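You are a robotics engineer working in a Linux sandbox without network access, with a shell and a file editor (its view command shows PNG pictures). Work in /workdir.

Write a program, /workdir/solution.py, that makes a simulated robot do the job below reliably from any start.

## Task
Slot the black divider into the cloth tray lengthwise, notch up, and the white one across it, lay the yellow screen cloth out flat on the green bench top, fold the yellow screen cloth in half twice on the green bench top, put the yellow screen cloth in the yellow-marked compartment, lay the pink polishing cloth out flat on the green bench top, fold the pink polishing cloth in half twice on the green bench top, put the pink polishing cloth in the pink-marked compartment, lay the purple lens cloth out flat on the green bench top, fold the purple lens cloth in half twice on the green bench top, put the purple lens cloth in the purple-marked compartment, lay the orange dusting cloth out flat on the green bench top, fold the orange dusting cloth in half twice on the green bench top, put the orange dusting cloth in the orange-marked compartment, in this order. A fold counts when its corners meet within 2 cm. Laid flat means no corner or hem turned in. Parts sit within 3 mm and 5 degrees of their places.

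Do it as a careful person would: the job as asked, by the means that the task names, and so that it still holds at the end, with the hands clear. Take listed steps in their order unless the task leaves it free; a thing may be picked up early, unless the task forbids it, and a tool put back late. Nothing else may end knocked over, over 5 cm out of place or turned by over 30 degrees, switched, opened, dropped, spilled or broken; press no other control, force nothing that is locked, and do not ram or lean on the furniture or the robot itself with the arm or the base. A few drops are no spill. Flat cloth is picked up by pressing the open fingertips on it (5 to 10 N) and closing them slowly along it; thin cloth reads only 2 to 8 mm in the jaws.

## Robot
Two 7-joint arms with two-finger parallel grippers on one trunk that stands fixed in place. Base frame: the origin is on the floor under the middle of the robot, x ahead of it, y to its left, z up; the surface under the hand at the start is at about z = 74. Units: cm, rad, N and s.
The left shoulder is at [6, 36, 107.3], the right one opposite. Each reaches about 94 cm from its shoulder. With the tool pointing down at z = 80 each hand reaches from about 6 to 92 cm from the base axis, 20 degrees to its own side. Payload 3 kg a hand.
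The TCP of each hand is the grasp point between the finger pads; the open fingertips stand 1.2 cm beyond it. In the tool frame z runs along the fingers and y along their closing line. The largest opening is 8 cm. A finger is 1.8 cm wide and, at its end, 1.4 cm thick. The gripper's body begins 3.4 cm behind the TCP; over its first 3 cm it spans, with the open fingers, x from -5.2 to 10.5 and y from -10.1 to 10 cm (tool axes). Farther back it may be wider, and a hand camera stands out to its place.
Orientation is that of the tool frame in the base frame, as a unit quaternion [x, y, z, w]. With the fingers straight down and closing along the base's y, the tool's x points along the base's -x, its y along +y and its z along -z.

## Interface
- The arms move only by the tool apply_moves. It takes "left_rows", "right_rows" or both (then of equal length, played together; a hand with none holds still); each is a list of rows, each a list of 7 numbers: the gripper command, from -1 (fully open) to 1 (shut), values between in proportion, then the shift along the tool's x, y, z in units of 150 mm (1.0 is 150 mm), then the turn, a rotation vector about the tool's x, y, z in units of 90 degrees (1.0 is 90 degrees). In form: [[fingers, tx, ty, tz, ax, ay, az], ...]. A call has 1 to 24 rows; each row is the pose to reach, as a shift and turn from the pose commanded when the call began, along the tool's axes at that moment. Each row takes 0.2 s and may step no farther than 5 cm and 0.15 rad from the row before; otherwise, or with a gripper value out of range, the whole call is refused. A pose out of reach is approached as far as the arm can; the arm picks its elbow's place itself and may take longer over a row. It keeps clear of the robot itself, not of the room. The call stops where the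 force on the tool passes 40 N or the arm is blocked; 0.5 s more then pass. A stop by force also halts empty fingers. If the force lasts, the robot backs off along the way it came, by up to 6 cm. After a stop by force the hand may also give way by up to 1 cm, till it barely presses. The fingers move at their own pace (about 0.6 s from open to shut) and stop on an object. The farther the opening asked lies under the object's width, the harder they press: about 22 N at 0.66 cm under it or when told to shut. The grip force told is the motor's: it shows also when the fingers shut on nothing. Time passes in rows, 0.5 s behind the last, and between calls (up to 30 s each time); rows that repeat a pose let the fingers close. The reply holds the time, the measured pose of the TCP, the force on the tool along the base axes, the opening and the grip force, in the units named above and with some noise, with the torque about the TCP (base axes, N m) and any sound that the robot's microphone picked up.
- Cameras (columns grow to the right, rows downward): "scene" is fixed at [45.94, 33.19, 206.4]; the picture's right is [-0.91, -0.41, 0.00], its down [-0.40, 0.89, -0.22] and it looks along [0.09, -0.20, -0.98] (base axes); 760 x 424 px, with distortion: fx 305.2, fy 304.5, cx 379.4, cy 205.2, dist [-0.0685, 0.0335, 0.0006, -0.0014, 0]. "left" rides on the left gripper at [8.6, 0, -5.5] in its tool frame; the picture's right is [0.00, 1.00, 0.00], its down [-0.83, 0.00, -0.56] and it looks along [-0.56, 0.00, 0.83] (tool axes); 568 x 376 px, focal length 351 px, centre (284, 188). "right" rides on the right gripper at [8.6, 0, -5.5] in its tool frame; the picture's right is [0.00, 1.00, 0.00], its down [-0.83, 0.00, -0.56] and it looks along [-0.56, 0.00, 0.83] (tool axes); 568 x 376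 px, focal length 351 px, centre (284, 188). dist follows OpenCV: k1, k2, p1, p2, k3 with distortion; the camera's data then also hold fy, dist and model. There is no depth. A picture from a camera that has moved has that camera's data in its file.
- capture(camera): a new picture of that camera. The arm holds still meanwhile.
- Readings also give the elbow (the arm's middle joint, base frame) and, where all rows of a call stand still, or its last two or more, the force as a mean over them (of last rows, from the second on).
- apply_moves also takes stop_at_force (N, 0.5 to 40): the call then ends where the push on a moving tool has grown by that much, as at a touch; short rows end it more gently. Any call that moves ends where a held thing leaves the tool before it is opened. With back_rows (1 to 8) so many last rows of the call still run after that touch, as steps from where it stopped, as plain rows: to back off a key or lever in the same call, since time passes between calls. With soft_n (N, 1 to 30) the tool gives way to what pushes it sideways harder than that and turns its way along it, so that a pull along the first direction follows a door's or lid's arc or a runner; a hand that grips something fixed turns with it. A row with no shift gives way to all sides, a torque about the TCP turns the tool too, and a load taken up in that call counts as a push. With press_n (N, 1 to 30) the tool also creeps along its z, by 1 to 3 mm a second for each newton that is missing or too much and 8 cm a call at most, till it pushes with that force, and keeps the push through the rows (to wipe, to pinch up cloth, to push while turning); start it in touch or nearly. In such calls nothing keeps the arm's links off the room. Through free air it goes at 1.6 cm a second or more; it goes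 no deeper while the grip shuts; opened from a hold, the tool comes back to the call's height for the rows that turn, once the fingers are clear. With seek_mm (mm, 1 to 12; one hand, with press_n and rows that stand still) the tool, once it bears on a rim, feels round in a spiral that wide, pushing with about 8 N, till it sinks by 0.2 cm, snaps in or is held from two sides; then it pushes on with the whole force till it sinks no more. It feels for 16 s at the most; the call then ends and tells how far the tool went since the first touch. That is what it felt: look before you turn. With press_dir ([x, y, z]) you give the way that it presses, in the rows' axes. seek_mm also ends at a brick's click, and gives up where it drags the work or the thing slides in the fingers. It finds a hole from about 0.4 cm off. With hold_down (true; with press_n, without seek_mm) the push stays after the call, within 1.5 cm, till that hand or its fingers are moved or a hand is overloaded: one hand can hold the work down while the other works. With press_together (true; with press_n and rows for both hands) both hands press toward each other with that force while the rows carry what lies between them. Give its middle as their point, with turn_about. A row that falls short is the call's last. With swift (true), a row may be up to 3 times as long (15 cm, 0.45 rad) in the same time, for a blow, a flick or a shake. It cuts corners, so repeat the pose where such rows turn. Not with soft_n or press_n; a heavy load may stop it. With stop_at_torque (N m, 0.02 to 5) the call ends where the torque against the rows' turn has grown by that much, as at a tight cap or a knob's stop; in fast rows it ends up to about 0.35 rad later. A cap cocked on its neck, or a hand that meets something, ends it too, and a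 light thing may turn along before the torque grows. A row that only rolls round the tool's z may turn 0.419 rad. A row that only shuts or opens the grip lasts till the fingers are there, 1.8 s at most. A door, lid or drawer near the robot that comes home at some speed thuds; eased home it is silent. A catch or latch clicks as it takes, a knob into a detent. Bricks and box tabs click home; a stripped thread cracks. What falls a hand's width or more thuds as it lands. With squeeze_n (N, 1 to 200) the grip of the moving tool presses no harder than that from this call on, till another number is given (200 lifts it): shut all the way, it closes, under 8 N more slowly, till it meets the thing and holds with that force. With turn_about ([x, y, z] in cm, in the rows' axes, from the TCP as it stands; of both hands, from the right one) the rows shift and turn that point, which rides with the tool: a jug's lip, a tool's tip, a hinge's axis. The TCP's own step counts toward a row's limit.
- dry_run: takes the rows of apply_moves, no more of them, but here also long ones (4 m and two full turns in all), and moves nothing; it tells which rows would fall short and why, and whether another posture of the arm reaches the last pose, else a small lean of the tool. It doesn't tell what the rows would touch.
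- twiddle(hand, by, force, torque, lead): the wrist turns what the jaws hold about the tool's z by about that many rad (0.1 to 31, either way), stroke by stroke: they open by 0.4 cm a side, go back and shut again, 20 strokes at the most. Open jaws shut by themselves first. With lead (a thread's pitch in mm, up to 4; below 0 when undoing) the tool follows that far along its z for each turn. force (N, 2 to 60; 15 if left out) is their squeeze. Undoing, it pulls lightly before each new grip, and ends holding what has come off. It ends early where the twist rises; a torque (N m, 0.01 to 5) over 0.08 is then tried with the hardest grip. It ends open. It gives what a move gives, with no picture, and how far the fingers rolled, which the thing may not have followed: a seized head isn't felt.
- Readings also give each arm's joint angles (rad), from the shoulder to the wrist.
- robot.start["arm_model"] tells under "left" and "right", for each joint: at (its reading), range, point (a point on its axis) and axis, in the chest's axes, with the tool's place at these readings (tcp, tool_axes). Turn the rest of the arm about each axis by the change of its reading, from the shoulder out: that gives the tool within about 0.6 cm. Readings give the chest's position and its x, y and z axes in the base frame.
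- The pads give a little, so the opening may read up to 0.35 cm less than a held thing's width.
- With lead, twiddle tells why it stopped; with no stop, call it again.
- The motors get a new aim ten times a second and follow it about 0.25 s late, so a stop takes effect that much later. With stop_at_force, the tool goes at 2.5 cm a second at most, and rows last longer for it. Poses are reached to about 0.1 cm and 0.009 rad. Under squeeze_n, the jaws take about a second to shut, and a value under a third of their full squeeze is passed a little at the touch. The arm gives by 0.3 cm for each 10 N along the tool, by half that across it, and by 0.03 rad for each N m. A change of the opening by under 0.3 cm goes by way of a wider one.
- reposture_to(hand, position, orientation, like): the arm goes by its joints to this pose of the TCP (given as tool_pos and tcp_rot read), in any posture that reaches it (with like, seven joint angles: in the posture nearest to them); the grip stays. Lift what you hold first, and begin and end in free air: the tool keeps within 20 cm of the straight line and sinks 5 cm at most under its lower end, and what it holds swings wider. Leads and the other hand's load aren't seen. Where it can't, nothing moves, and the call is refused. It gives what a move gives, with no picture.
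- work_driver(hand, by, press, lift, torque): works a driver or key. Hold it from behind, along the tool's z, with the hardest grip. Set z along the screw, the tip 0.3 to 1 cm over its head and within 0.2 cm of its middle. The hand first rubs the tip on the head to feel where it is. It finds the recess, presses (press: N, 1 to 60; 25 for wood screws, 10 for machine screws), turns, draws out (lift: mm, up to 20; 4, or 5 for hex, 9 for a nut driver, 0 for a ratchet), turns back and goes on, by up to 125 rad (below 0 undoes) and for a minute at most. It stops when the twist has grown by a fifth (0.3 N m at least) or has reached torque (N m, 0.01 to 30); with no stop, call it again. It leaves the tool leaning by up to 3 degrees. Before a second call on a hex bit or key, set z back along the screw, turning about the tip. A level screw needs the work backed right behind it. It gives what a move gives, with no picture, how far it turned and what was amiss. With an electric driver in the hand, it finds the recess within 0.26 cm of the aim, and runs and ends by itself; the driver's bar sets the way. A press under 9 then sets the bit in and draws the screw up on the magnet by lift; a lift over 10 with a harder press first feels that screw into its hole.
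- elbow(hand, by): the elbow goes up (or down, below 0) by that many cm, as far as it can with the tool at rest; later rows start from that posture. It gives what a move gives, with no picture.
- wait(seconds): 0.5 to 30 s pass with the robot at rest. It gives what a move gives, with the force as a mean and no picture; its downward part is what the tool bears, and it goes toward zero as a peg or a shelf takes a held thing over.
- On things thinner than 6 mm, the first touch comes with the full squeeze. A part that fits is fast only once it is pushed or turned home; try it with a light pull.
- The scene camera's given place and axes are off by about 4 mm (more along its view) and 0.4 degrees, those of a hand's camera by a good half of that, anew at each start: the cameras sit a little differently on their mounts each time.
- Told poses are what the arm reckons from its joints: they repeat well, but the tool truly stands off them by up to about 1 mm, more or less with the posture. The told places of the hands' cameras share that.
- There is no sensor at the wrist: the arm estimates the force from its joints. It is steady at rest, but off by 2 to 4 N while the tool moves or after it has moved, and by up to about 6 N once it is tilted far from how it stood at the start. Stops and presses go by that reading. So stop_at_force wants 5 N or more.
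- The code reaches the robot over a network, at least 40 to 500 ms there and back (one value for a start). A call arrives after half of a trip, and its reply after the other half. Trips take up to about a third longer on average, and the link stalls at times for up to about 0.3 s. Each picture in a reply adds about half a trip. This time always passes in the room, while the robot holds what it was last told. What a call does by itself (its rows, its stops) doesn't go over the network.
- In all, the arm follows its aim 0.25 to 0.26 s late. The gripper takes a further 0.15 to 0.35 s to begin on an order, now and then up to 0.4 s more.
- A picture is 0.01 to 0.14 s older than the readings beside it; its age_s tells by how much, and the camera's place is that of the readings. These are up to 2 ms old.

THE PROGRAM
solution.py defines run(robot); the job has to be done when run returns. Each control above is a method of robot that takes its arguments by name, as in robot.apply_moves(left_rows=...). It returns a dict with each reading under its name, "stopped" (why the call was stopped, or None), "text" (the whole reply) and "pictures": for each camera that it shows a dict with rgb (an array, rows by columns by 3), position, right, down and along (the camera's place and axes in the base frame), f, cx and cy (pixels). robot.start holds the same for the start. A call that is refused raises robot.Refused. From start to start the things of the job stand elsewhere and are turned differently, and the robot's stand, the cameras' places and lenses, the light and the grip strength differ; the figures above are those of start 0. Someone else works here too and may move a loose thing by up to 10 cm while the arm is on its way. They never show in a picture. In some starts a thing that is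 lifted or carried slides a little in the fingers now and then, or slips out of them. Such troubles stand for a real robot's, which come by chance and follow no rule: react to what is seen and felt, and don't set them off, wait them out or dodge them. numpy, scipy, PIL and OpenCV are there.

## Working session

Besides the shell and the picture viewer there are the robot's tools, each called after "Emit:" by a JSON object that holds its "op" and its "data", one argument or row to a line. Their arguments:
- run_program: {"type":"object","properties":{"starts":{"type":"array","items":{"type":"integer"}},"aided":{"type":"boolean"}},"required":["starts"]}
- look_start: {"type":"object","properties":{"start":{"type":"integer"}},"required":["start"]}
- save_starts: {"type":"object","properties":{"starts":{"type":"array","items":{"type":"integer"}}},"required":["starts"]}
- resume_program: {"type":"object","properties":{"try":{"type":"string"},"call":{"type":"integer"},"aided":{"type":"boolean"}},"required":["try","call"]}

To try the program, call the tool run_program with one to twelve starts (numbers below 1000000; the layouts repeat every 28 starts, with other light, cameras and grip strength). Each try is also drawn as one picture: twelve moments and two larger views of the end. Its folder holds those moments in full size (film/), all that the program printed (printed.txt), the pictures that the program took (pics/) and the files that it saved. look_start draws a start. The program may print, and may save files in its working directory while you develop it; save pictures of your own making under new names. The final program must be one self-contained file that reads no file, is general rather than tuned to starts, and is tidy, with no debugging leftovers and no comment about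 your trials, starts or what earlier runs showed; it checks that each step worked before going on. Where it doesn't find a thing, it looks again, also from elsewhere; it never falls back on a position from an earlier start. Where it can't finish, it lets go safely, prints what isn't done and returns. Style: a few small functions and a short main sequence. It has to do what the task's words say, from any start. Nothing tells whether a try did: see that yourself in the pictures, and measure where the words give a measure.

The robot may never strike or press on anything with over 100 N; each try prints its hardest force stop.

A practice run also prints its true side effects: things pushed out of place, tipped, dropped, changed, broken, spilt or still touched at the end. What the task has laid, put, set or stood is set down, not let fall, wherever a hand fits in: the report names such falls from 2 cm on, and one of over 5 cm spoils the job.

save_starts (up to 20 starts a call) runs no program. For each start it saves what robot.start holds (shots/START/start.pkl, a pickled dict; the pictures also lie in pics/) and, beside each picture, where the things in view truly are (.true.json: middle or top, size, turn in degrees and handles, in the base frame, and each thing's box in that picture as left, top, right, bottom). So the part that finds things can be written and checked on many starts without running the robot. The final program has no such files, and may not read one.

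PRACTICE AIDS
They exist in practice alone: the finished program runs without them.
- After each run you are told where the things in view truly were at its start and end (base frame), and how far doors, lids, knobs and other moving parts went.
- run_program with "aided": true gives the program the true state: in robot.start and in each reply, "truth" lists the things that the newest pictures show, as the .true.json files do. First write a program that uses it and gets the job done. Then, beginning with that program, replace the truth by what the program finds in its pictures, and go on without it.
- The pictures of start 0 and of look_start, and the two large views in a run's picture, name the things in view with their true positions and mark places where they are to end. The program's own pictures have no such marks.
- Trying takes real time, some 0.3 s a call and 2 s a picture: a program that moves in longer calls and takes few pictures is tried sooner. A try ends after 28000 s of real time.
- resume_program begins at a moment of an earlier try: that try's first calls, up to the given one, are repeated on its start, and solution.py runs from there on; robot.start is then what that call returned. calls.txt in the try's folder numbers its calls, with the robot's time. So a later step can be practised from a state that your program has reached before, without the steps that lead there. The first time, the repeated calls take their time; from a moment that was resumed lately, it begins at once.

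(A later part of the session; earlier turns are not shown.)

Emit:
{"op": "run_program", "data": {
  "starts": [168,169,170,171,172,173,174,175,176,177,178,179],
  "aided": true
}}

```text
start 168: the program ran to its end; ended at 562 s after 246 calls; force stops 0; side effects: none; picture: runs/121_start168/film.png
truly, at the start (base frame, cm): black divider middle [67.7, -9.7, 76.5], turned -82.0 degrees; white divider middle [72.9, -8.9, 76.5], turned -82.0 degrees; yellow screen cloth middle [35.2, 27.4, 75.7], its own corners [[38.9, 26.5, 74.1], [34.3, 35.1, 74.1], [31.3, 21.8, 74.6], [36.6, 16.1, 74.2]], 22% lying open; green bench top top [63.0, 2.5, 74.0], turned 90.0 degrees; yellow-marked compartment top [36.3, -22.8, 74.4], turned -90.0 degrees; pink polishing cloth middle [37.8, 51.6, 75.8], its own corners [[39.9, 44.9, 74.1], [32.3, 53.0, 74.1], [33.4, 63.5, 74.1], [42.4, 48.2, 74.2]], 38% lying open; pink-marked compartment top [53.7, -22.8, 74.4], turned -90.0 degrees; purple lens cloth middle [61.0, 49.8, 75.4], its own corners [[62.9, 53.8, 74.1], [56.7, 59.9, 74.1], [47.9, 46.8, 76.1], [59.7, 43.5, 74.1]], 40% lying open; purple-marked compartment top [36.3, -39.2, 74.4], turned -90.0 degrees; orange dusting cloth middle [63.4, 23.1, 75.5], its own corners [[59.5, 16.4, 74.1], [54.2, 22.7, 74.1], [57.7, 34.4, 74.2], [76.5, 25.1, 74.1]], 42% lying open; orange-marked compartment top [53.7, -39.2, 74.4], turned -90.0 degrees; cloth tray middle [45.0, -31.0, 76.0], turned -90.0 degrees; divider stand middle [70.3, -9.3, 75.0], turned -82.0 degrees
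truly, at the end (base frame, cm): black divider middle [67.7, -9.7, 76.5], turned -82.0 degrees; white divider middle [72.9, -8.9, 76.5], turned -82.0 degrees; yellow screen cloth middle [36.3, -22.7, 74.9], its own corners [[42.8, -17.0, 74.6], [41.4, -16.6, 74.6], [41.8, -17.3, 74.5], [41.4, -16.4, 75.5]], 26% lying open; green bench top top [63.0, 2.5, 74.0], turned 90.0 degrees; yellow-marked compartment top [36.3, -22.8, 74.4], turned -90.0 degrees; pink polishing cloth middle [37.8, 51.6, 75.8], its own corners [[39.9, 44.9, 74.1], [32.3, 53.0, 74.1], [33.4, 63.5, 74.1], [42.4, 48.2, 74.2]], 38% lying open; pink-marked compartment top [53.7, -22.8, 74.4], turned -90.0 degrees; purple lens cloth middle [61.0, 49.8, 75.4], its own corners [[62.9, 53.8, 74.1], [56.7, 59.9, 74.1], [47.9, 46.8, 76.1], [59.7, 43.5, 74.1]], 40% lying open; purple-marked compartment top [36.3, -39.2, 74.4], turned -90.0 degrees; orange dusting cloth middle [82.6, 33.9, 76.1], its own corners [[77.2, 35.3, 74.6], [73.0, 33.6, 74.1], [79.7, 40.1, 74.1], [86.5, 26.3, 74.1]], 26% lying open; orange-marked compartment top [53.7, -39.2, 74.4], turned -90.0 degrees; cloth tray middle [45.0, -31.0, 76.0], turned -90.0 degrees; divider stand middle [70.3, -9.3, 75.0], turned -82.0 degrees

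start 169: the program ran to its end; ended at 530 s after 202 calls; force stops 1, the hardest at 40 N; side effects: none; picture: runs/121_start169/film.png
truly, at the start (base frame, cm): black divider middle [68.5, -10.6, 76.5], turned -100.0 degrees; white divider middle [73.6, -11.5, 76.5], turned -100.0 degrees; yellow screen cloth middle [35.2, 27.4, 75.7], its own corners [[38.9, 26.5, 74.1], [34.3, 35.1, 74.1], [31.3, 21.8, 74.6], [36.6, 16.1, 74.2]], 22% lying open; green bench top top [63.0, 2.5, 74.0], turned 90.0 degrees; yellow-marked compartment top [36.3, -22.8, 74.4], turned -90.0 degrees; pink polishing cloth middle [37.9, 51.6, 75.8], its own corners [[39.9, 44.9, 74.1], [32.4, 53.0, 74.1], [33.5, 63.5, 74.1], [42.5, 48.2, 74.2]], 38% lying open; pink-marked compartment top [53.7, -22.8, 74.4], turned -90.0 degrees; purple lens cloth middle [60.5, 53.3, 75.7], its own corners [[62.2, 56.0, 74.1], [56.0, 61.4, 74.3], [48.4, 55.0, 74.1], [61.7, 44.2, 74.1]], 38% lying open; purple-marked compartment top [36.3, -39.2, 74.4], turned -90.0 degrees; orange dusting cloth middle [62.9, 28.4, 75.9], its own corners [[59.0, 22.2, 74.1], [55.3, 27.8, 74.1], [54.7, 37.2, 74.4], [73.9, 32.8, 74.1]], 37% lying open; orange-marked compartment top [53.7, -39.2, 74.4], turned -90.0 degrees; cloth tray middle [45.0, -31.0, 76.0], turned -90.0 degrees; divider stand middle [71.0, -11.1, 75.0], turned -100.0 degrees
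truly, at the end (base frame, cm): black divider middle [68.5, -10.6, 76.5], turned -100.0 degrees; white divider middle [73.6, -11.5, 76.5], turned -100.0 degrees; yellow screen cloth middle [35.5, -23.2, 74.9], its own corners [[40.5, -16.2, 75.3], [41.6, -16.8, 74.7], [41.4, -18.5, 74.6], [41.1, -18.7, 74.5]], 28% lying open; green bench top top [63.0, 2.5, 74.0], turned 90.0 degrees; yellow-marked compartment top [36.3, -22.8, 74.4], turned -90.0 degrees; pink polishing cloth middle [37.9, 51.6, 75.8], its own corners [[39.9, 44.9, 74.1], [32.4, 53.0, 74.1], [33.5, 63.5, 74.1], [42.5, 48.2, 74.2]], 38% lying open; pink-marked compartment top [53.7, -22.8, 74.4], turned -90.0 degrees; purple lens cloth middle [60.5, 53.3, 75.7], its own corners [[62.2, 56.0, 74.1], [56.0, 61.4, 74.3], [48.4, 55.0, 74.1], [61.7, 44.2, 74.1]], 38% lying open; purple-marked compartment top [36.3, -39.2, 74.4], turned -90.0 degrees; orange dusting cloth middle [81.0, 36.6, 76.1], its own corners [[78.1, 34.1, 74.6], [72.0, 35.2, 74.1], [78.2, 37.1, 74.1], [87.7, 38.4, 74.1]], 23% lying open; orange-marked compartment top [53.7, -39.2, 74.4], turned -90.0 degrees; cloth tray middle [45.0, -31.0, 76.0], turned -90.0 degrees; divider stand middle [71.0, -11.1, 75.0], turned -100.0 degrees

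start 170: the program ran to its end; ended at 595 s after 235 calls; force stops 2, the hardest at 40 N; side effects: none; picture: runs/121_start170/film.png
truly, at the start (base frame, cm): black divider middle [68.7, 4.3, 76.5], turned -81.0 degrees; white divider middle [73.9, 5.2, 76.5], turned -81.0 degrees; yellow screen cloth middle [35.2, 32.4, 75.7], its own corners [[38.9, 31.5, 74.1], [34.3, 40.1, 74.1], [31.3, 26.8, 74.6], [36.6, 21.1, 74.2]], 22% lying open; green bench top top [63.0, 7.5, 74.0], turned 90.0 degrees; yellow-marked compartment top [36.3, -17.8, 74.4], turned -90.0 degrees; pink polishing cloth middle [37.9, 56.6, 75.8], its own corners [[39.9, 49.9, 74.1], [32.4, 58.0, 74.1], [33.5, 68.5, 74.1], [42.5, 53.2, 74.2]], 38% lying open; pink-marked compartment top [53.7, -17.8, 74.4], turned -90.0 degrees; purple lens cloth middle [63.6, 51.2, 75.4], its own corners [[65.7, 55.2, 74.1], [59.1, 60.9, 74.1], [49.9, 49.3, 75.3], [62.9, 44.6, 74.1]], 42% lying open; purple-marked compartment top [36.3, -34.2, 74.4], turned -90.0 degrees; orange dusting cloth middle [68.4, 30.2, 76.0], its own corners [[66.9, 23.7, 76.5], [60.1, 28.6, 74.2], [67.2, 26.9, 77.9], [78.1, 30.9, 74.1]], 24% lying open; orange-marked compartment top [53.7, -34.2, 74.4], turned -90.0 degrees; cloth tray middle [45.0, -26.0, 76.0], turned -90.0 degrees; divider stand middle [71.3, 4.8, 75.0], turned -81.0 degrees
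truly, at the end (base frame, cm): black divider middle [68.7, 4.3, 76.5], turned -81.0 degrees; white divider middle [73.9, 5.2, 76.5], turned -81.0 degrees; yellow screen cloth middle [37.4, -17.1, 75.2], its own corners [[40.7, -13.0, 74.8], [41.9, -13.0, 74.5], [39.3, -14.4, 74.5], [41.0, -12.6, 74.9]], 30% lying open; green bench top top [63.0, 7.5, 74.0], turned 90.0 degrees; yellow-marked compartment top [36.3, -17.8, 74.4], turned -90.0 degrees; pink polishing cloth middle [37.9, 56.6, 75.8], its own corners [[39.9, 49.9, 74.1], [32.4, 58.0, 74.1], [33.5, 68.5, 74.1], [42.5, 53.2, 74.2]], 38% lying open; pink-marked compartment top [53.7, -17.8, 74.4], turned -90.0 degrees; purple lens cloth middle [63.6, 51.2, 75.4], its own corners [[65.7, 55.2, 74.1], [59.1, 60.9, 74.1], [49.9, 49.3, 75.3], [62.9, 44.6, 74.1]], 42% lying open; purple-marked compartment top [36.3, -34.2, 74.4], turned -90.0 degrees; orange dusting cloth middle [82.4, 38.3, 76.1], its own corners [[80.0, 36.2, 74.1], [74.8, 34.7, 74.1], [82.0, 36.7, 77.8], [88.1, 37.3, 74.1]], 23% lying open; orange-marked compartment top [53.7, -34.2, 74.4], turned -90.0 degrees; black lead middle [56.9, -66.7, 74.3]; black test plug middle [68.4, -62.7, 74.5], turned -90.0 degrees; black test plug middle [68.4, -70.8, 74.5], turned -90.0 degrees; red lead middle [56.9, -82.7, 74.3]

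start 171: the program ran to its end; ended at 512 s after 205 calls; force stops 1, the hardest at 40 N; side effects: none; picture: runs/121_start171/film.png
truly, at the start (base frame, cm): black divider middle [67.9, -8.5, 76.5], turned -89.0 degrees; white divider middle [73.1, -8.3, 76.5], turned -89.0 degrees; yellow screen cloth middle [35.2, 27.4, 75.7], its own corners [[38.9, 26.5, 74.1], [34.3, 35.1, 74.1], [31.3, 21.8, 74.6], [36.6, 16.1, 74.2]], 22% lying open; green bench top top [63.0, 2.5, 74.0], turned 90.0 degrees; yellow-marked compartment top [36.3, -22.8, 74.4], turned -90.0 degrees; pink polishing cloth middle [37.8, 51.6, 75.8], its own corners [[39.9, 44.9, 74.1], [32.3, 53.0, 74.1], [33.4, 63.5, 74.1], [42.4, 48.2, 74.2]], 38% lying open; pink-marked compartment top [53.7, -22.8, 74.4], turned -90.0 degrees; purple lens cloth middle [60.7, 52.6, 76.0], its own corners [[60.5, 53.0, 74.5], [56.7, 59.7, 74.1], [48.8, 48.2, 74.1], [64.5, 42.7, 74.1]], 39% lying open; purple-marked compartment top [36.3, -39.2, 74.4], turned -90.0 degrees; orange dusting cloth middle [60.5, 26.4, 76.0], its own corners [[59.0, 19.7, 74.1], [53.0, 26.0, 74.1], [51.5, 34.6, 74.8], [72.0, 30.4, 74.1]], 38% lying open; orange-marked compartment top [53.7, -39.2, 74.4], turned -90.0 degrees; cloth tray middle [45.0, -31.0, 76.0], turned -90.0 degrees; divider stand middle [70.5, -8.4, 75.0], turned -89.0 degrees
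truly, at the end (base frame, cm): black divider middle [67.9, -8.5, 76.5], turned -89.0 degrees; white divider middle [73.1, -8.3, 76.5], turned -89.0 degrees; yellow screen cloth middle [26.8, 12.6, 74.5], its own corners [[21.0, 8.7, 73.0], [21.2, 9.3, 72.5], [21.3, 9.1, 73.0], [21.0, 8.9, 72.9]], 26% lying open; green bench top top [63.0, 2.5, 74.0], turned 90.0 degrees; yellow-marked compartment top [36.3, -22.8, 74.4], turned -90.0 degrees; pink polishing cloth middle [37.8, 51.6, 75.8], its own corners [[39.9, 44.9, 74.1], [32.3, 53.0, 74.1], [33.4, 63.5, 74.1], [42.4, 48.2, 74.2]], 38% lying open; pink-marked compartment top [53.7, -22.8, 74.4], turned -90.0 degrees; purple lens cloth middle [60.7, 52.6, 76.0], its own corners [[60.5, 53.0, 74.5], [56.7, 59.7, 74.1], [48.8, 48.2, 74.1], [64.5, 42.7, 74.1]], 39% lying open; purple-marked compartment top [36.3, -39.2, 74.4], turned -90.0 degrees; orange dusting cloth middle [81.3, 34.4, 76.5], its own corners [[78.5, 33.0, 75.3], [75.9, 33.4, 74.1], [76.0, 31.9, 76.0], [84.8, 36.2, 74.1]], 22% lying open; orange-marked compartment top [53.7, -39.2, 74.4], turned -90.0 degrees; black lead middle [56.9, -71.7, 74.3]; black test plug middle [68.4, -67.7, 74.5], turned -90.0 degrees; black test plug middle [68.4, -75.7, 74.5], turned -90.0 degrees; cloth tray middle [45.0, -31.0, 76.0], turned -90.0 degrees; red lead middle [56.9, -87.7, 74.3]

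start 172: the program ran to its end; ended at 529 s after 228 calls; force stops 2, the hardest at 40 N; side effects: none; picture: runs/121_start172/film.png
truly, at the start (base frame, cm): black divider middle [68.6, 5.7, 76.5], turned -80.0 degrees; white divider middle [73.8, 6.6, 76.5], turned -80.0 degrees; yellow screen cloth middle [35.2, 27.4, 75.7], its own corners [[38.9, 26.5, 74.1], [34.3, 35.1, 74.1], [31.3, 21.8, 74.6], [36.6, 16.1, 74.2]], 22% lying open; green bench top top [63.0, 2.5, 74.0], turned 90.0 degrees; yellow-marked compartment top [36.3, -22.8, 74.4], turned -90.0 degrees; pink polishing cloth middle [37.8, 51.6, 75.8], its own corners [[39.9, 44.9, 74.1], [32.3, 53.0, 74.1], [33.4, 63.5, 74.1], [42.4, 48.2, 74.2]], 38% lying open; pink-marked compartment top [53.7, -22.8, 74.4], turned -90.0 degrees; purple lens cloth middle [59.2, 52.7, 75.5], its own corners [[61.9, 57.5, 74.1], [56.0, 63.1, 74.1], [49.4, 58.6, 75.8], [58.7, 49.1, 74.1]], 38% lying open; orange dusting cloth middle [64.5, 19.1, 77.4], its own corners [[62.5, 12.9, 74.9], [57.1, 19.4, 74.1], [61.9, 18.4, 78.7], [74.6, 16.9, 77.0]], 23% lying open; orange-marked compartment top [53.7, -39.2, 74.4], turned -90.0 degrees; cloth tray middle [45.0, -31.0, 76.0], turned -90.0 degrees; divider stand middle [71.2, 6.1, 75.0], turned -80.0 degrees
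truly, at the end (base frame, cm): black divider middle [68.6, 5.7, 76.5], turned -80.0 degrees; white divider middle [73.8, 6.6, 76.5], turned -80.0 degrees; yellow screen cloth middle [45.0, 5.1, 74.2], its own corners [[32.4, -5.2, 76.0], [34.2, 19.1, 74.1], [59.2, 15.7, 74.1], [54.2, -7.3, 74.1]], 98% lying open; green bench top top [63.0, 2.5, 74.0], turned 90.0 degrees; yellow-marked compartment top [36.3, -22.8, 74.4], turned -90.0 degrees; pink polishing cloth middle [37.8, 51.6, 75.8], its own corners [[39.9, 44.9, 74.1], [32.3, 53.0, 74.1], [33.4, 63.5, 74.1], [42.4, 48.2, 74.2]], 38% lying open; pink-marked compartment top [53.7, -22.8, 74.4], turned -90.0 degrees; purple lens cloth middle [59.2, 52.7, 75.5], its own corners [[61.9, 57.5, 74.1], [56.0, 63.1, 74.1], [49.4, 58.6, 75.8], [58.7, 49.1, 74.1]], 38% lying open; purple-marked compartment top [36.3, -39.2, 74.4], turned -90.0 degrees; orange dusting cloth middle [84.0, 33.9, 76.2], its own corners [[80.7, 28.0, 74.1], [78.7, 31.8, 74.1], [77.9, 39.2, 74.3], [85.8, 31.8, 74.1]], 24% lying open; orange-marked compartment top [53.7, -39.2, 74.4], turned -90.0 degrees; cloth tray middle [45.0, -31.0, 76.0], turned -90.0 degrees; divider stand middle [71.2, 6.1, 75.0], turned -80.0 degrees

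start 173: the program ran to its end; ended at 518 s after 204 calls; force stops 1, the hardest at 40 N; side effects: none; picture: runs/121_start173/film.png
truly, at the start (base frame, cm): black divider middle [69.4, -4.3, 76.5], turned -103.0 degrees; white divider middle [74.4, -5.5, 76.5], turned -103.0 degrees; yellow screen cloth middle [35.2, 27.4, 75.7], its own corners [[38.9, 26.5, 74.1], [34.3, 35.1, 74.1], [31.3, 21.8, 74.6], [36.6, 16.1, 74.2]], 22% lying open; green bench top top [63.0, 2.5, 74.0], turned 90.0 degrees; yellow-marked compartment top [36.3, -22.8, 74.4], turned -90.0 degrees; pink polishing cloth middle [37.9, 51.6, 75.8], its own corners [[39.9, 44.9, 74.1], [32.4, 53.0, 74.1], [33.5, 63.5, 74.1], [42.5, 48.2, 74.2]], 38% lying open; pink-marked compartment top [53.7, -22.8, 74.4], turned -90.0 degrees; purple lens cloth middle [52.4, 43.6, 75.6], its own corners [[55.1, 48.5, 74.1], [48.2, 53.1, 74.1], [39.7, 45.4, 75.0], [52.1, 38.1, 74.1]], 40% lying open; orange dusting cloth middle [66.5, 27.7, 75.6], its own corners [[64.0, 20.5, 75.3], [59.5, 25.7, 74.1], [61.6, 40.3, 74.2], [78.2, 27.8, 74.1]], 41% lying open; orange-marked compartment top [53.7, -39.2, 74.4], turned -90.0 degrees; cloth tray middle [45.0, -31.0, 76.0], turned -90.0 degrees; divider stand middle [71.9, -4.9, 75.0], turned -103.0 degrees
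truly, at the end (base frame, cm): black divider middle [69.4, -4.3, 76.5], turned -103.0 degrees; white divider middle [74.4, -5.5, 76.5], turned -103.0 degrees; yellow screen cloth middle [35.0, -22.4, 75.1], its own corners [[44.3, -21.2, 75.4], [41.3, -18.8, 75.0], [40.6, -18.6, 74.9], [40.7, -18.9, 74.7]], 28% lying open; green bench top top [63.0, 2.5, 74.0], turned 90.0 degrees; yellow-marked compartment top [36.3, -22.8, 74.4], turned -90.0 degrees; pink polishing cloth middle [37.9, 51.6, 75.8], its own corners [[39.9, 44.9, 74.1], [32.4, 53.0, 74.1], [33.5, 63.5, 74.1], [42.5, 48.2, 74.2]], 38% lying open; pink-marked compartment top [53.7, -22.8, 74.4], turned -90.0 degrees; purple lens cloth middle [52.4, 43.6, 75.6], its own corners [[55.1, 48.5, 74.1], [48.2, 53.1, 74.1], [39.7, 45.4, 75.0], [52.1, 38.1, 74.1]], 40% lying open; purple-marked compartment top [36.3, -39.2, 74.4], turned -90.0 degrees; orange dusting cloth middle [80.8, 34.0, 76.0], its own corners [[81.4, 28.0, 74.5], [73.6, 32.9, 74.1], [73.8, 36.7, 74.1], [90.7, 39.4, 74.9]], 22% lying open; orange-marked compartment top [53.7, -39.2, 74.4], turned -90.0 degrees; black lead middle [56.9, -71.7, 74.3]; black test plug middle [68.4, -67.7, 74.5], turned -90.0 degrees; black test plug middle [68.4, -75.8, 74.5], turned -90.0 degrees; cloth tray middle [45.0, -31.0, 76.0], turned -90.0 degrees; red lead middle [56.9, -87.7, 74.3]

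start 174: the program ran to its end; ended at 421 s after 179 calls; force stops 1, the hardest at 40 N; side effects: none; picture: runs/121_start174/film.png
truly, at the start (base frame, cm): black divider middle [68.1, -2.9, 76.5], turned -87.0 degrees; white divider middle [73.3, -2.6, 76.5], turned -87.0 degrees; yellow screen cloth middle [35.2, 27.4, 75.7], its own corners [[38.9, 26.5, 74.1], [34.3, 35.1, 74.1], [31.3, 21.8, 74.6], [36.6, 16.1, 74.2]], 22% lying open; green bench top top [63.0, 2.5, 74.0], turned 90.0 degrees; yellow-marked compartment top [36.3, -22.8, 74.4], turned -90.0 degrees; pink polishing cloth middle [37.9, 51.6, 75.8], its own corners [[39.9, 44.9, 74.1], [32.4, 53.0, 74.1], [33.5, 63.5, 74.1], [42.5, 48.2, 74.2]], 38% lying open; pink-marked compartment top [53.7, -22.8, 74.4], turned -90.0 degrees; purple lens cloth middle [58.6, 43.2, 75.7], its own corners [[60.7, 46.8, 74.1], [55.2, 52.8, 74.1], [46.5, 45.6, 74.1], [58.0, 35.7, 74.1]], 38% lying open; purple-marked compartment top [36.3, -39.2, 74.4], turned -90.0 degrees; orange dusting cloth middle [69.5, 28.8, 75.6], its own corners [[67.0, 22.9, 74.1], [62.4, 28.9, 74.1], [60.0, 35.0, 74.5], [81.1, 35.1, 74.1]], 40% lying open; orange-marked compartment top [53.7, -39.2, 74.4], turned -90.0 degrees; cloth tray middle [45.0, -31.0, 76.0], turned -90.0 degrees; black test plug middle [68.4, -67.7, 74.5], turned -90.0 degrees; divider stand middle [70.7, -2.8, 75.0], turned -87.0 degrees; black lead middle [56.9, -71.7, 74.3]
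truly, at the end (base frame, cm): black divider middle [68.1, -2.9, 76.5], turned -87.0 degrees; white divider middle [73.3, -2.6, 76.5], turned -87.0 degrees; yellow screen cloth middle [28.2, 12.0, 74.4], its own corners [[20.8, 9.0, 75.1], [21.6, 9.1, 72.2], [22.7, 7.1, 74.7], [23.5, 5.9, 74.1]], 30% lying open; green bench top top [63.0, 2.5, 74.0], turned 90.0 degrees; yellow-marked compartment top [36.3, -22.8, 74.4], turned -90.0 degrees; pink polishing cloth middle [37.9, 51.6, 75.8], its own corners [[39.9, 44.9, 74.1], [32.4, 53.0, 74.1], [33.5, 63.5, 74.1], [42.5, 48.2, 74.2]], 38% lying open; pink-marked compartment top [53.7, -22.8, 74.4], turned -90.0 degrees; purple lens cloth middle [58.6, 43.2, 75.7], its own corners [[60.7, 46.8, 74.1], [55.2, 52.8, 74.1], [46.5, 45.6, 74.1], [58.0, 35.7, 74.1]], 38% lying open; purple-marked compartment top [36.3, -39.2, 74.4], turned -90.0 degrees; orange dusting cloth middle [81.3, 36.6, 76.0], its own corners [[76.9, 32.9, 74.1], [73.2, 36.8, 74.1], [76.6, 38.4, 74.2], [93.2, 38.2, 74.1]], 24% lying open; orange-marked compartment top [53.7, -39.2, 74.4], turned -90.0 degrees; black lead middle [56.9, -71.7, 74.3]; black test plug middle [68.4, -67.7, 74.5], turned -90.0 degrees; black test plug middle [68.4, -75.8, 74.5], turned -90.0 degrees; cloth tray middle [45.0, -31.0, 76.0], turned -90.0 degrees; red lead middle [56.9, -87.7, 74.3]

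start 175: the program ran to its end; ended at 499 s after 224 calls; force stops 0; side effects: none; picture: runs/121_start175/film.png
truly, at the start (base frame, cm): black divider middle [69.5, -14.5, 76.5], turned -73.0 degrees; white divider middle [74.5, -13.0, 76.5], turned -73.0 degrees; yellow screen cloth middle [35.2, 17.4, 75.7], its own corners [[38.9, 16.5, 74.1], [34.3, 25.1, 74.1], [31.3, 11.8, 74.6], [36.6, 6.1, 74.2]], 22% lying open; green bench top top [63.0, -7.5, 74.0], turned 90.0 degrees; yellow-marked compartment top [36.3, -32.8, 74.4], turned -90.0 degrees; pink polishing cloth middle [37.8, 41.6, 75.8], its own corners [[39.9, 34.9, 74.1], [32.4, 43.0, 74.1], [33.5, 53.5, 74.1], [42.5, 38.2, 74.2]], 38% lying open; pink-marked compartment top [53.7, -32.8, 74.4], turned -90.0 degrees; purple lens cloth middle [59.7, 46.0, 76.4], its own corners [[62.0, 47.2, 74.1], [55.9, 52.2, 74.1], [51.4, 52.6, 74.1], [59.9, 38.8, 74.3]], 25% lying open; orange dusting cloth middle [65.0, 13.2, 75.7], its own corners [[63.7, 7.3, 74.1], [56.7, 11.0, 74.1], [54.9, 20.0, 75.3], [77.3, 18.4, 74.1]], 41% lying open; orange-marked compartment top [53.7, -49.2, 74.4], turned -90.0 degrees; cloth tray middle [45.0, -41.0, 76.0], turned -90.0 degrees; divider stand middle [72.0, -13.7, 75.0], turned -73.0 degrees
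truly, at the end (base frame, cm): black divider middle [69.5, -14.5, 76.5], turned -73.0 degrees; white divider middle [74.5, -13.0, 76.5], turned -73.0 degrees; yellow screen cloth middle [37.3, -31.6, 75.0], its own corners [[43.0, -28.1, 74.5], [44.1, -26.8, 74.8], [41.5, -28.7, 74.5], [41.4, -28.4, 74.5]], 30% lying open; green bench top top [63.0, -7.5, 74.0], turned 90.0 degrees; yellow-marked compartment top [36.3, -32.8, 74.4], turned -90.0 degrees; pink polishing cloth middle [37.8, 41.6, 75.8], its own corners [[39.9, 34.9, 74.1], [32.4, 43.0, 74.1], [33.5, 53.5, 74.1], [42.5, 38.2, 74.2]], 38% lying open; pink-marked compartment top [53.7, -32.8, 74.4], turned -90.0 degrees; purple lens cloth middle [59.7, 46.0, 76.4], its own corners [[62.0, 47.2, 74.1], [55.9, 52.2, 74.1], [51.4, 52.6, 74.1], [59.9, 38.8, 74.3]], 25% lying open; purple-marked compartment top [36.3, -49.2, 74.4], turned -90.0 degrees; orange dusting cloth middle [78.8, 24.6, 76.3], its own corners [[77.6, 22.9, 74.1], [71.4, 21.6, 74.4], [72.6, 23.1, 74.1], [87.5, 23.4, 74.2]], 22% lying open; orange-marked compartment top [53.7, -49.2, 74.4], turned -90.0 degrees; cloth tray middle [45.0, -41.0, 76.0], turned -90.0 degrees; black lead middle [56.9, -81.7, 74.3]; black test plug middle [68.4, -77.7, 74.5], turned -90.0 degrees

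start 176: the program ran to its end; ended at 538 s after 203 calls; force stops 0; side effects: none; picture: runs/121_start176/film.png
truly, at the start (base frame, cm): black divider middle [67.5, -9.4, 76.5], turned -81.0 degrees; white divider middle [72.6, -8.6, 76.5], turned -81.0 degrees; yellow screen cloth middle [35.2, 17.4, 75.7], its own corners [[38.9, 16.5, 74.1], [34.3, 25.1, 74.1], [31.3, 11.8, 74.6], [36.6, 6.1, 74.2]], 22% lying open; green bench top top [63.0, -7.5, 74.0], turned 90.0 degrees; yellow-marked compartment top [36.3, -32.8, 74.4], turned -90.0 degrees; pink polishing cloth middle [37.8, 41.6, 75.8], its own corners [[39.9, 34.9, 74.1], [32.4, 43.0, 74.1], [33.5, 53.5, 74.1], [42.5, 38.2, 74.2]], 38% lying open; pink-marked compartment top [53.7, -32.8, 74.4], turned -90.0 degrees; purple lens cloth middle [63.9, 36.4, 75.4], its own corners [[66.7, 40.6, 74.1], [60.8, 47.6, 74.1], [50.8, 36.5, 74.8], [63.3, 30.4, 74.1]], 45% lying open; orange dusting cloth middle [64.0, 14.7, 75.7], its own corners [[60.4, 7.8, 74.2], [55.9, 14.6, 74.1], [61.3, 15.4, 76.6], [76.2, 17.7, 74.1]], 35% lying open; orange-marked compartment top [53.7, -49.2, 74.4], turned -90.0 degrees; cloth tray middle [45.0, -41.0, 76.0], turned -90.0 degrees; divider stand middle [70.0, -9.0, 75.0], turned -81.0 degrees
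truly, at the end (base frame, cm): black divider middle [67.5, -9.4, 76.5], turned -81.0 degrees; white divider middle [72.6, -8.6, 76.5], turned -81.0 degrees; yellow screen cloth middle [46.9, 0.6, 74.1], its own corners [[59.2, 13.7, 74.1], [59.7, -11.3, 74.7], [34.6, -12.6, 74.4], [34.1, 12.3, 74.2]], 100% lying open; green bench top top [63.0, -7.5, 74.0], turned 90.0 degrees; yellow-marked compartment top [36.3, -32.8, 74.4], turned -90.0 degrees; pink polishing cloth middle [37.8, 41.6, 75.8], its own corners [[39.9, 34.9, 74.1], [32.4, 43.0, 74.1], [33.5, 53.5, 74.1], [42.5, 38.2, 74.2]], 38% lying open; pink-marked compartment top [53.7, -32.8, 74.4], turned -90.0 degrees; purple lens cloth middle [63.9, 36.4, 75.4], its own corners [[66.7, 40.6, 74.1], [60.8, 47.6, 74.1], [50.8, 36.5, 74.8], [63.3, 30.4, 74.1]], 45% lying open; purple-marked compartment top [36.3, -49.2, 74.4], turned -90.0 degrees; orange dusting cloth middle [79.0, 24.2, 76.4], its own corners [[77.4, 19.0, 74.1], [71.3, 21.7, 74.1], [74.0, 24.6, 74.3], [86.6, 25.3, 74.4]], 18% lying open; orange-marked compartment top [53.7, -49.2, 74.4], turned -90.0 degrees; divider stand middle [70.0, -9.0, 75.0], turned -81.0 degrees; cloth tray middle [45.0, -41.0, 76.0], turned -90.0 degrees

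start 177: the program ran to its end; ended at 506 s after 187 calls; force stops 1, the hardest at 40 N; side effects: none; picture: runs/121_start177/film.png
truly, at the start (base frame, cm): black divider middle [68.6, -1.6, 76.5], turned -81.0 degrees; white divider middle [73.7, -0.8, 76.5], turned -81.0 degrees; yellow screen cloth middle [35.2, 27.4, 75.7], its own corners [[38.9, 26.5, 74.1], [34.3, 35.1, 74.1], [31.3, 21.8, 74.6], [36.6, 16.1, 74.2]], 22% lying open; green bench top top [63.0, 2.5, 74.0], turned 90.0 degrees; yellow-marked compartment top [36.3, -22.8, 74.4], turned -90.0 degrees; pink polishing cloth middle [37.9, 51.6, 75.8], its own corners [[39.9, 44.9, 74.1], [32.4, 53.0, 74.1], [33.5, 63.5, 74.1], [42.5, 48.2, 74.2]], 38% lying open; purple lens cloth middle [56.8, 46.0, 75.6], its own corners [[58.9, 49.8, 74.1], [51.6, 54.9, 74.1], [52.2, 47.6, 76.4], [56.3, 38.7, 74.1]], 35% lying open; purple-marked compartment top [36.3, -39.2, 74.4], turned -90.0 degrees; orange dusting cloth middle [60.3, 25.3, 75.5], its own corners [[54.5, 19.1, 74.8], [51.6, 26.8, 74.1], [65.7, 37.4, 74.3], [71.7, 22.6, 74.1]], 36% lying open; orange-marked compartment top [53.7, -39.2, 74.4], turned -90.0 degrees; cloth tray middle [45.0, -31.0, 76.0], turned -90.0 degrees; divider stand middle [71.2, -1.2, 75.0], turned -81.0 degrees
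truly, at the end (base frame, cm): black divider middle [68.6, -1.6, 76.5], turned -81.0 degrees; white divider middle [73.7, -0.8, 76.5], turned -81.0 degrees; yellow screen cloth middle [36.7, -22.1, 75.1], its own corners [[42.8, -15.7, 74.5], [39.7, -19.1, 74.5], [40.5, -16.1, 74.6], [40.4, -16.4, 74.5]], 29% lying open; green bench top top [63.0, 2.5, 74.0], turned 90.0 degrees; yellow-marked compartment top [36.3, -22.8, 74.4], turned -90.0 degrees; pink polishing cloth middle [37.9, 51.6, 75.8], its own corners [[39.9, 44.9, 74.1], [32.4, 53.0, 74.1], [33.5, 63.5, 74.1], [42.5, 48.2, 74.2]], 38% lying open; pink-marked compartment top [53.7, -22.8, 74.4], turned -90.0 degrees; purple lens cloth middle [56.8, 46.0, 75.6], its own corners [[58.9, 49.8, 74.1], [51.6, 54.9, 74.1], [52.2, 47.6, 76.4], [56.3, 38.7, 74.1]], 35% lying open; purple-marked compartment top [36.3, -39.2, 74.4], turned -90.0 degrees; orange dusting cloth middle [81.7, 34.2, 76.5], its own corners [[77.1, 32.2, 74.1], [73.9, 38.3, 74.1], [83.3, 38.8, 74.1], [86.9, 28.1, 74.4]], 21% lying open; orange-marked compartment top [53.7, -39.2, 74.4], turned -90.0 degrees; cloth tray middle [45.0, -31.0, 76.0], turned -90.0 degrees

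start 178: the program ran to its end; ended at 64 s after 40 calls; force stops 0; side effects: none; picture: runs/121_start178/film.png
truly, at the start (base frame, cm): black divider middle [67.7, 8.5, 76.5], turned -83.0 degrees; white divider middle [72.8, 9.1, 76.5], turned -83.0 degrees; yellow screen cloth middle [35.2, 32.4, 75.7], its own corners [[38.9, 31.5, 74.1], [34.3, 40.1, 74.1], [31.3, 26.8, 74.6], [36.6, 21.1, 74.2]], 22% lying open; green bench top top [63.0, 7.5, 74.0], turned 90.0 degrees; yellow-marked compartment top [36.3, -17.8, 74.4], turned -90.0 degrees; pink polishing cloth middle [37.8, 56.6, 75.8], its own corners [[39.9, 49.9, 74.1], [32.4, 58.0, 74.1], [33.6, 68.5, 74.1], [43.0, 52.8, 74.1]], 38% lying open; pink-marked compartment top [53.7, -17.8, 74.4], turned -90.0 degrees; purple lens cloth middle [58.4, 54.9, 75.7], its own corners [[60.9, 58.4, 74.1], [54.4, 65.1, 74.1], [45.5, 55.2, 75.2], [59.2, 46.2, 74.1]], 41% lying open; purple-marked compartment top [36.3, -34.2, 74.4], turned -90.0 degrees; orange dusting cloth middle [67.4, 31.3, 76.4], its own corners [[68.2, 23.7, 75.1], [60.9, 30.4, 74.1], [58.3, 36.5, 74.8], [76.1, 33.9, 74.1]], 32% lying open; orange-marked compartment top [53.7, -34.2, 74.4], turned -90.0 degrees; divider stand middle [70.3, 8.8, 75.0], turned -83.0 degrees; cloth tray middle [45.0, -26.0, 76.0], turned -90.0 degrees
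truly, at the end (base frame, cm): black divider middle [67.7, 8.5, 76.5], turned -83.0 degrees; white divider middle [72.8, 9.1, 76.5], turned -83.0 degrees; yellow screen cloth middle [35.2, 32.4, 75.7], its own corners [[38.9, 31.5, 74.1], [34.3, 40.1, 74.1], [31.3, 26.8, 74.6], [36.6, 21.1, 74.2]], 22% lying open; green bench top top [63.0, 7.5, 74.0], turned 90.0 degrees; yellow-marked compartment top [36.3, -17.8, 74.4], turned -90.0 degrees; pink polishing cloth middle [37.8, 56.6, 75.8], its own corners [[39.9, 49.9, 74.1], [32.4, 58.0, 74.1], [33.6, 68.5, 74.1], [43.0, 52.8, 74.1]], 38% lying open; pink-marked compartment top [53.7, -17.8, 74.4], turned -90.0 degrees; purple lens cloth middle [58.4, 54.9, 75.7], its own corners [[60.9, 58.4, 74.1], [54.4, 65.1, 74.1], [45.5, 55.2, 75.2], [59.2, 46.2, 74.1]], 41% lying open; purple-marked compartment top [36.3, -34.2, 74.4], turned -90.0 degrees; orange dusting cloth middle [67.4, 31.3, 76.4], its own corners [[68.2, 23.7, 75.1], [60.9, 30.4, 74.1], [58.3, 36.5, 74.8], [76.1, 33.9, 74.1]], 32% lying open; orange-marked compartment top [53.7, -34.2, 74.4], turned -90.0 degrees; black lead middle [56.9, -66.7, 74.3]; black test plug middle [68.4, -62.7, 74.5], turned -90.0 degrees; black test plug middle [68.4, -70.8, 74.5], turned -90.0 degrees; red lead middle [56.9, -82.7, 74.3]; red test plug middle [68.4, -78.7, 74.5], turned -90.0 degrees
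Stopped because the black divider was not found. Not done: the yellow cloth, the pink cloth, the purple cloth, the orange cloth

start 179: the program ran to its end; ended at 513 s after 229 calls; force stops 1, the hardest at 40 N; side effects: none; picture: runs/121_start179/film.png
truly, at the start (base frame, cm): black divider middle [68.0, 3.0, 76.5], turned -92.0 degrees; white divider middle [73.2, 2.9, 76.5], turned -92.0 degrees; yellow screen cloth middle [35.2, 27.4, 75.7], its own corners [[38.9, 26.5, 74.1], [34.3, 35.1, 74.1], [31.3, 21.8, 74.6], [36.6, 16.1, 74.2]], 22% lying open; green bench top top [63.0, 2.5, 74.0], turned 90.0 degrees; yellow-marked compartment top [36.3, -22.8, 74.4], turned -90.0 degrees; pink polishing cloth middle [37.8, 51.6, 75.8], its own corners [[39.9, 44.9, 74.1], [32.3, 53.0, 74.1], [33.4, 63.5, 74.1], [42.4, 48.2, 74.2]], 38% lying open; pink-marked compartment top [53.7, -22.8, 74.4], turned -90.0 degrees; purple lens cloth middle [61.7, 46.5, 75.5], its own corners [[64.1, 49.3, 74.1], [57.6, 56.2, 74.1], [48.3, 46.4, 75.8], [61.2, 37.8, 74.1]], 42% lying open; purple-marked compartment top [36.3, -39.2, 74.4], turned -90.0 degrees; orange dusting cloth middle [64.0, 24.7, 75.8], its own corners [[61.2, 17.9, 74.3], [56.0, 23.4, 74.1], [62.6, 23.0, 77.3], [74.7, 26.7, 74.2]], 30% lying open; orange-marked compartment top [53.7, -39.2, 74.4], turned -90.0 degrees; cloth tray middle [45.0, -31.0, 76.0], turned -90.0 degrees; divider stand middle [70.6, 2.9, 75.0], turned -92.0 degrees
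truly, at the end (base frame, cm): black divider middle [68.0, 3.0, 76.5], turned -92.0 degrees; white divider middle [73.2, 2.9, 76.5], turned -92.0 degrees; yellow screen cloth middle [36.0, -23.3, 75.0], its own corners [[41.9, -18.0, 75.1], [40.1, -19.4, 74.5], [41.2, -16.6, 75.6], [42.2, -17.4, 75.3]], 27% lying open; green bench top top [63.0, 2.5, 74.0], turned 90.0 degrees; yellow-marked compartment top [36.3, -22.8, 74.4], turned -90.0 degrees; pink polishing cloth middle [37.8, 51.6, 75.8], its own corners [[39.9, 44.9, 74.1], [32.3, 53.0, 74.1], [33.4, 63.5, 74.1], [42.4, 48.2, 74.2]], 38% lying open; pink-marked compartment top [53.7, -22.8, 74.4], turned -90.0 degrees; purple lens cloth middle [61.7, 46.5, 75.5], its own corners [[64.1, 49.3, 74.1], [57.6, 56.2, 74.1], [48.3, 46.4, 75.8], [61.2, 37.8, 74.1]], 42% lying open; purple-marked compartment top [36.3, -39.2, 74.4], turned -90.0 degrees; orange dusting cloth middle [81.4, 35.1, 76.1], its own corners [[75.9, 30.4, 75.7], [71.9, 37.2, 74.1], [78.7, 37.7, 74.2], [84.9, 32.1, 74.3]], 26% lying open; orange-marked compartment top [53.7, -39.2, 74.4], turned -90.0 degrees; cloth tray middle [45.0, -31.0, 76.0], turned -90.0 degrees
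```

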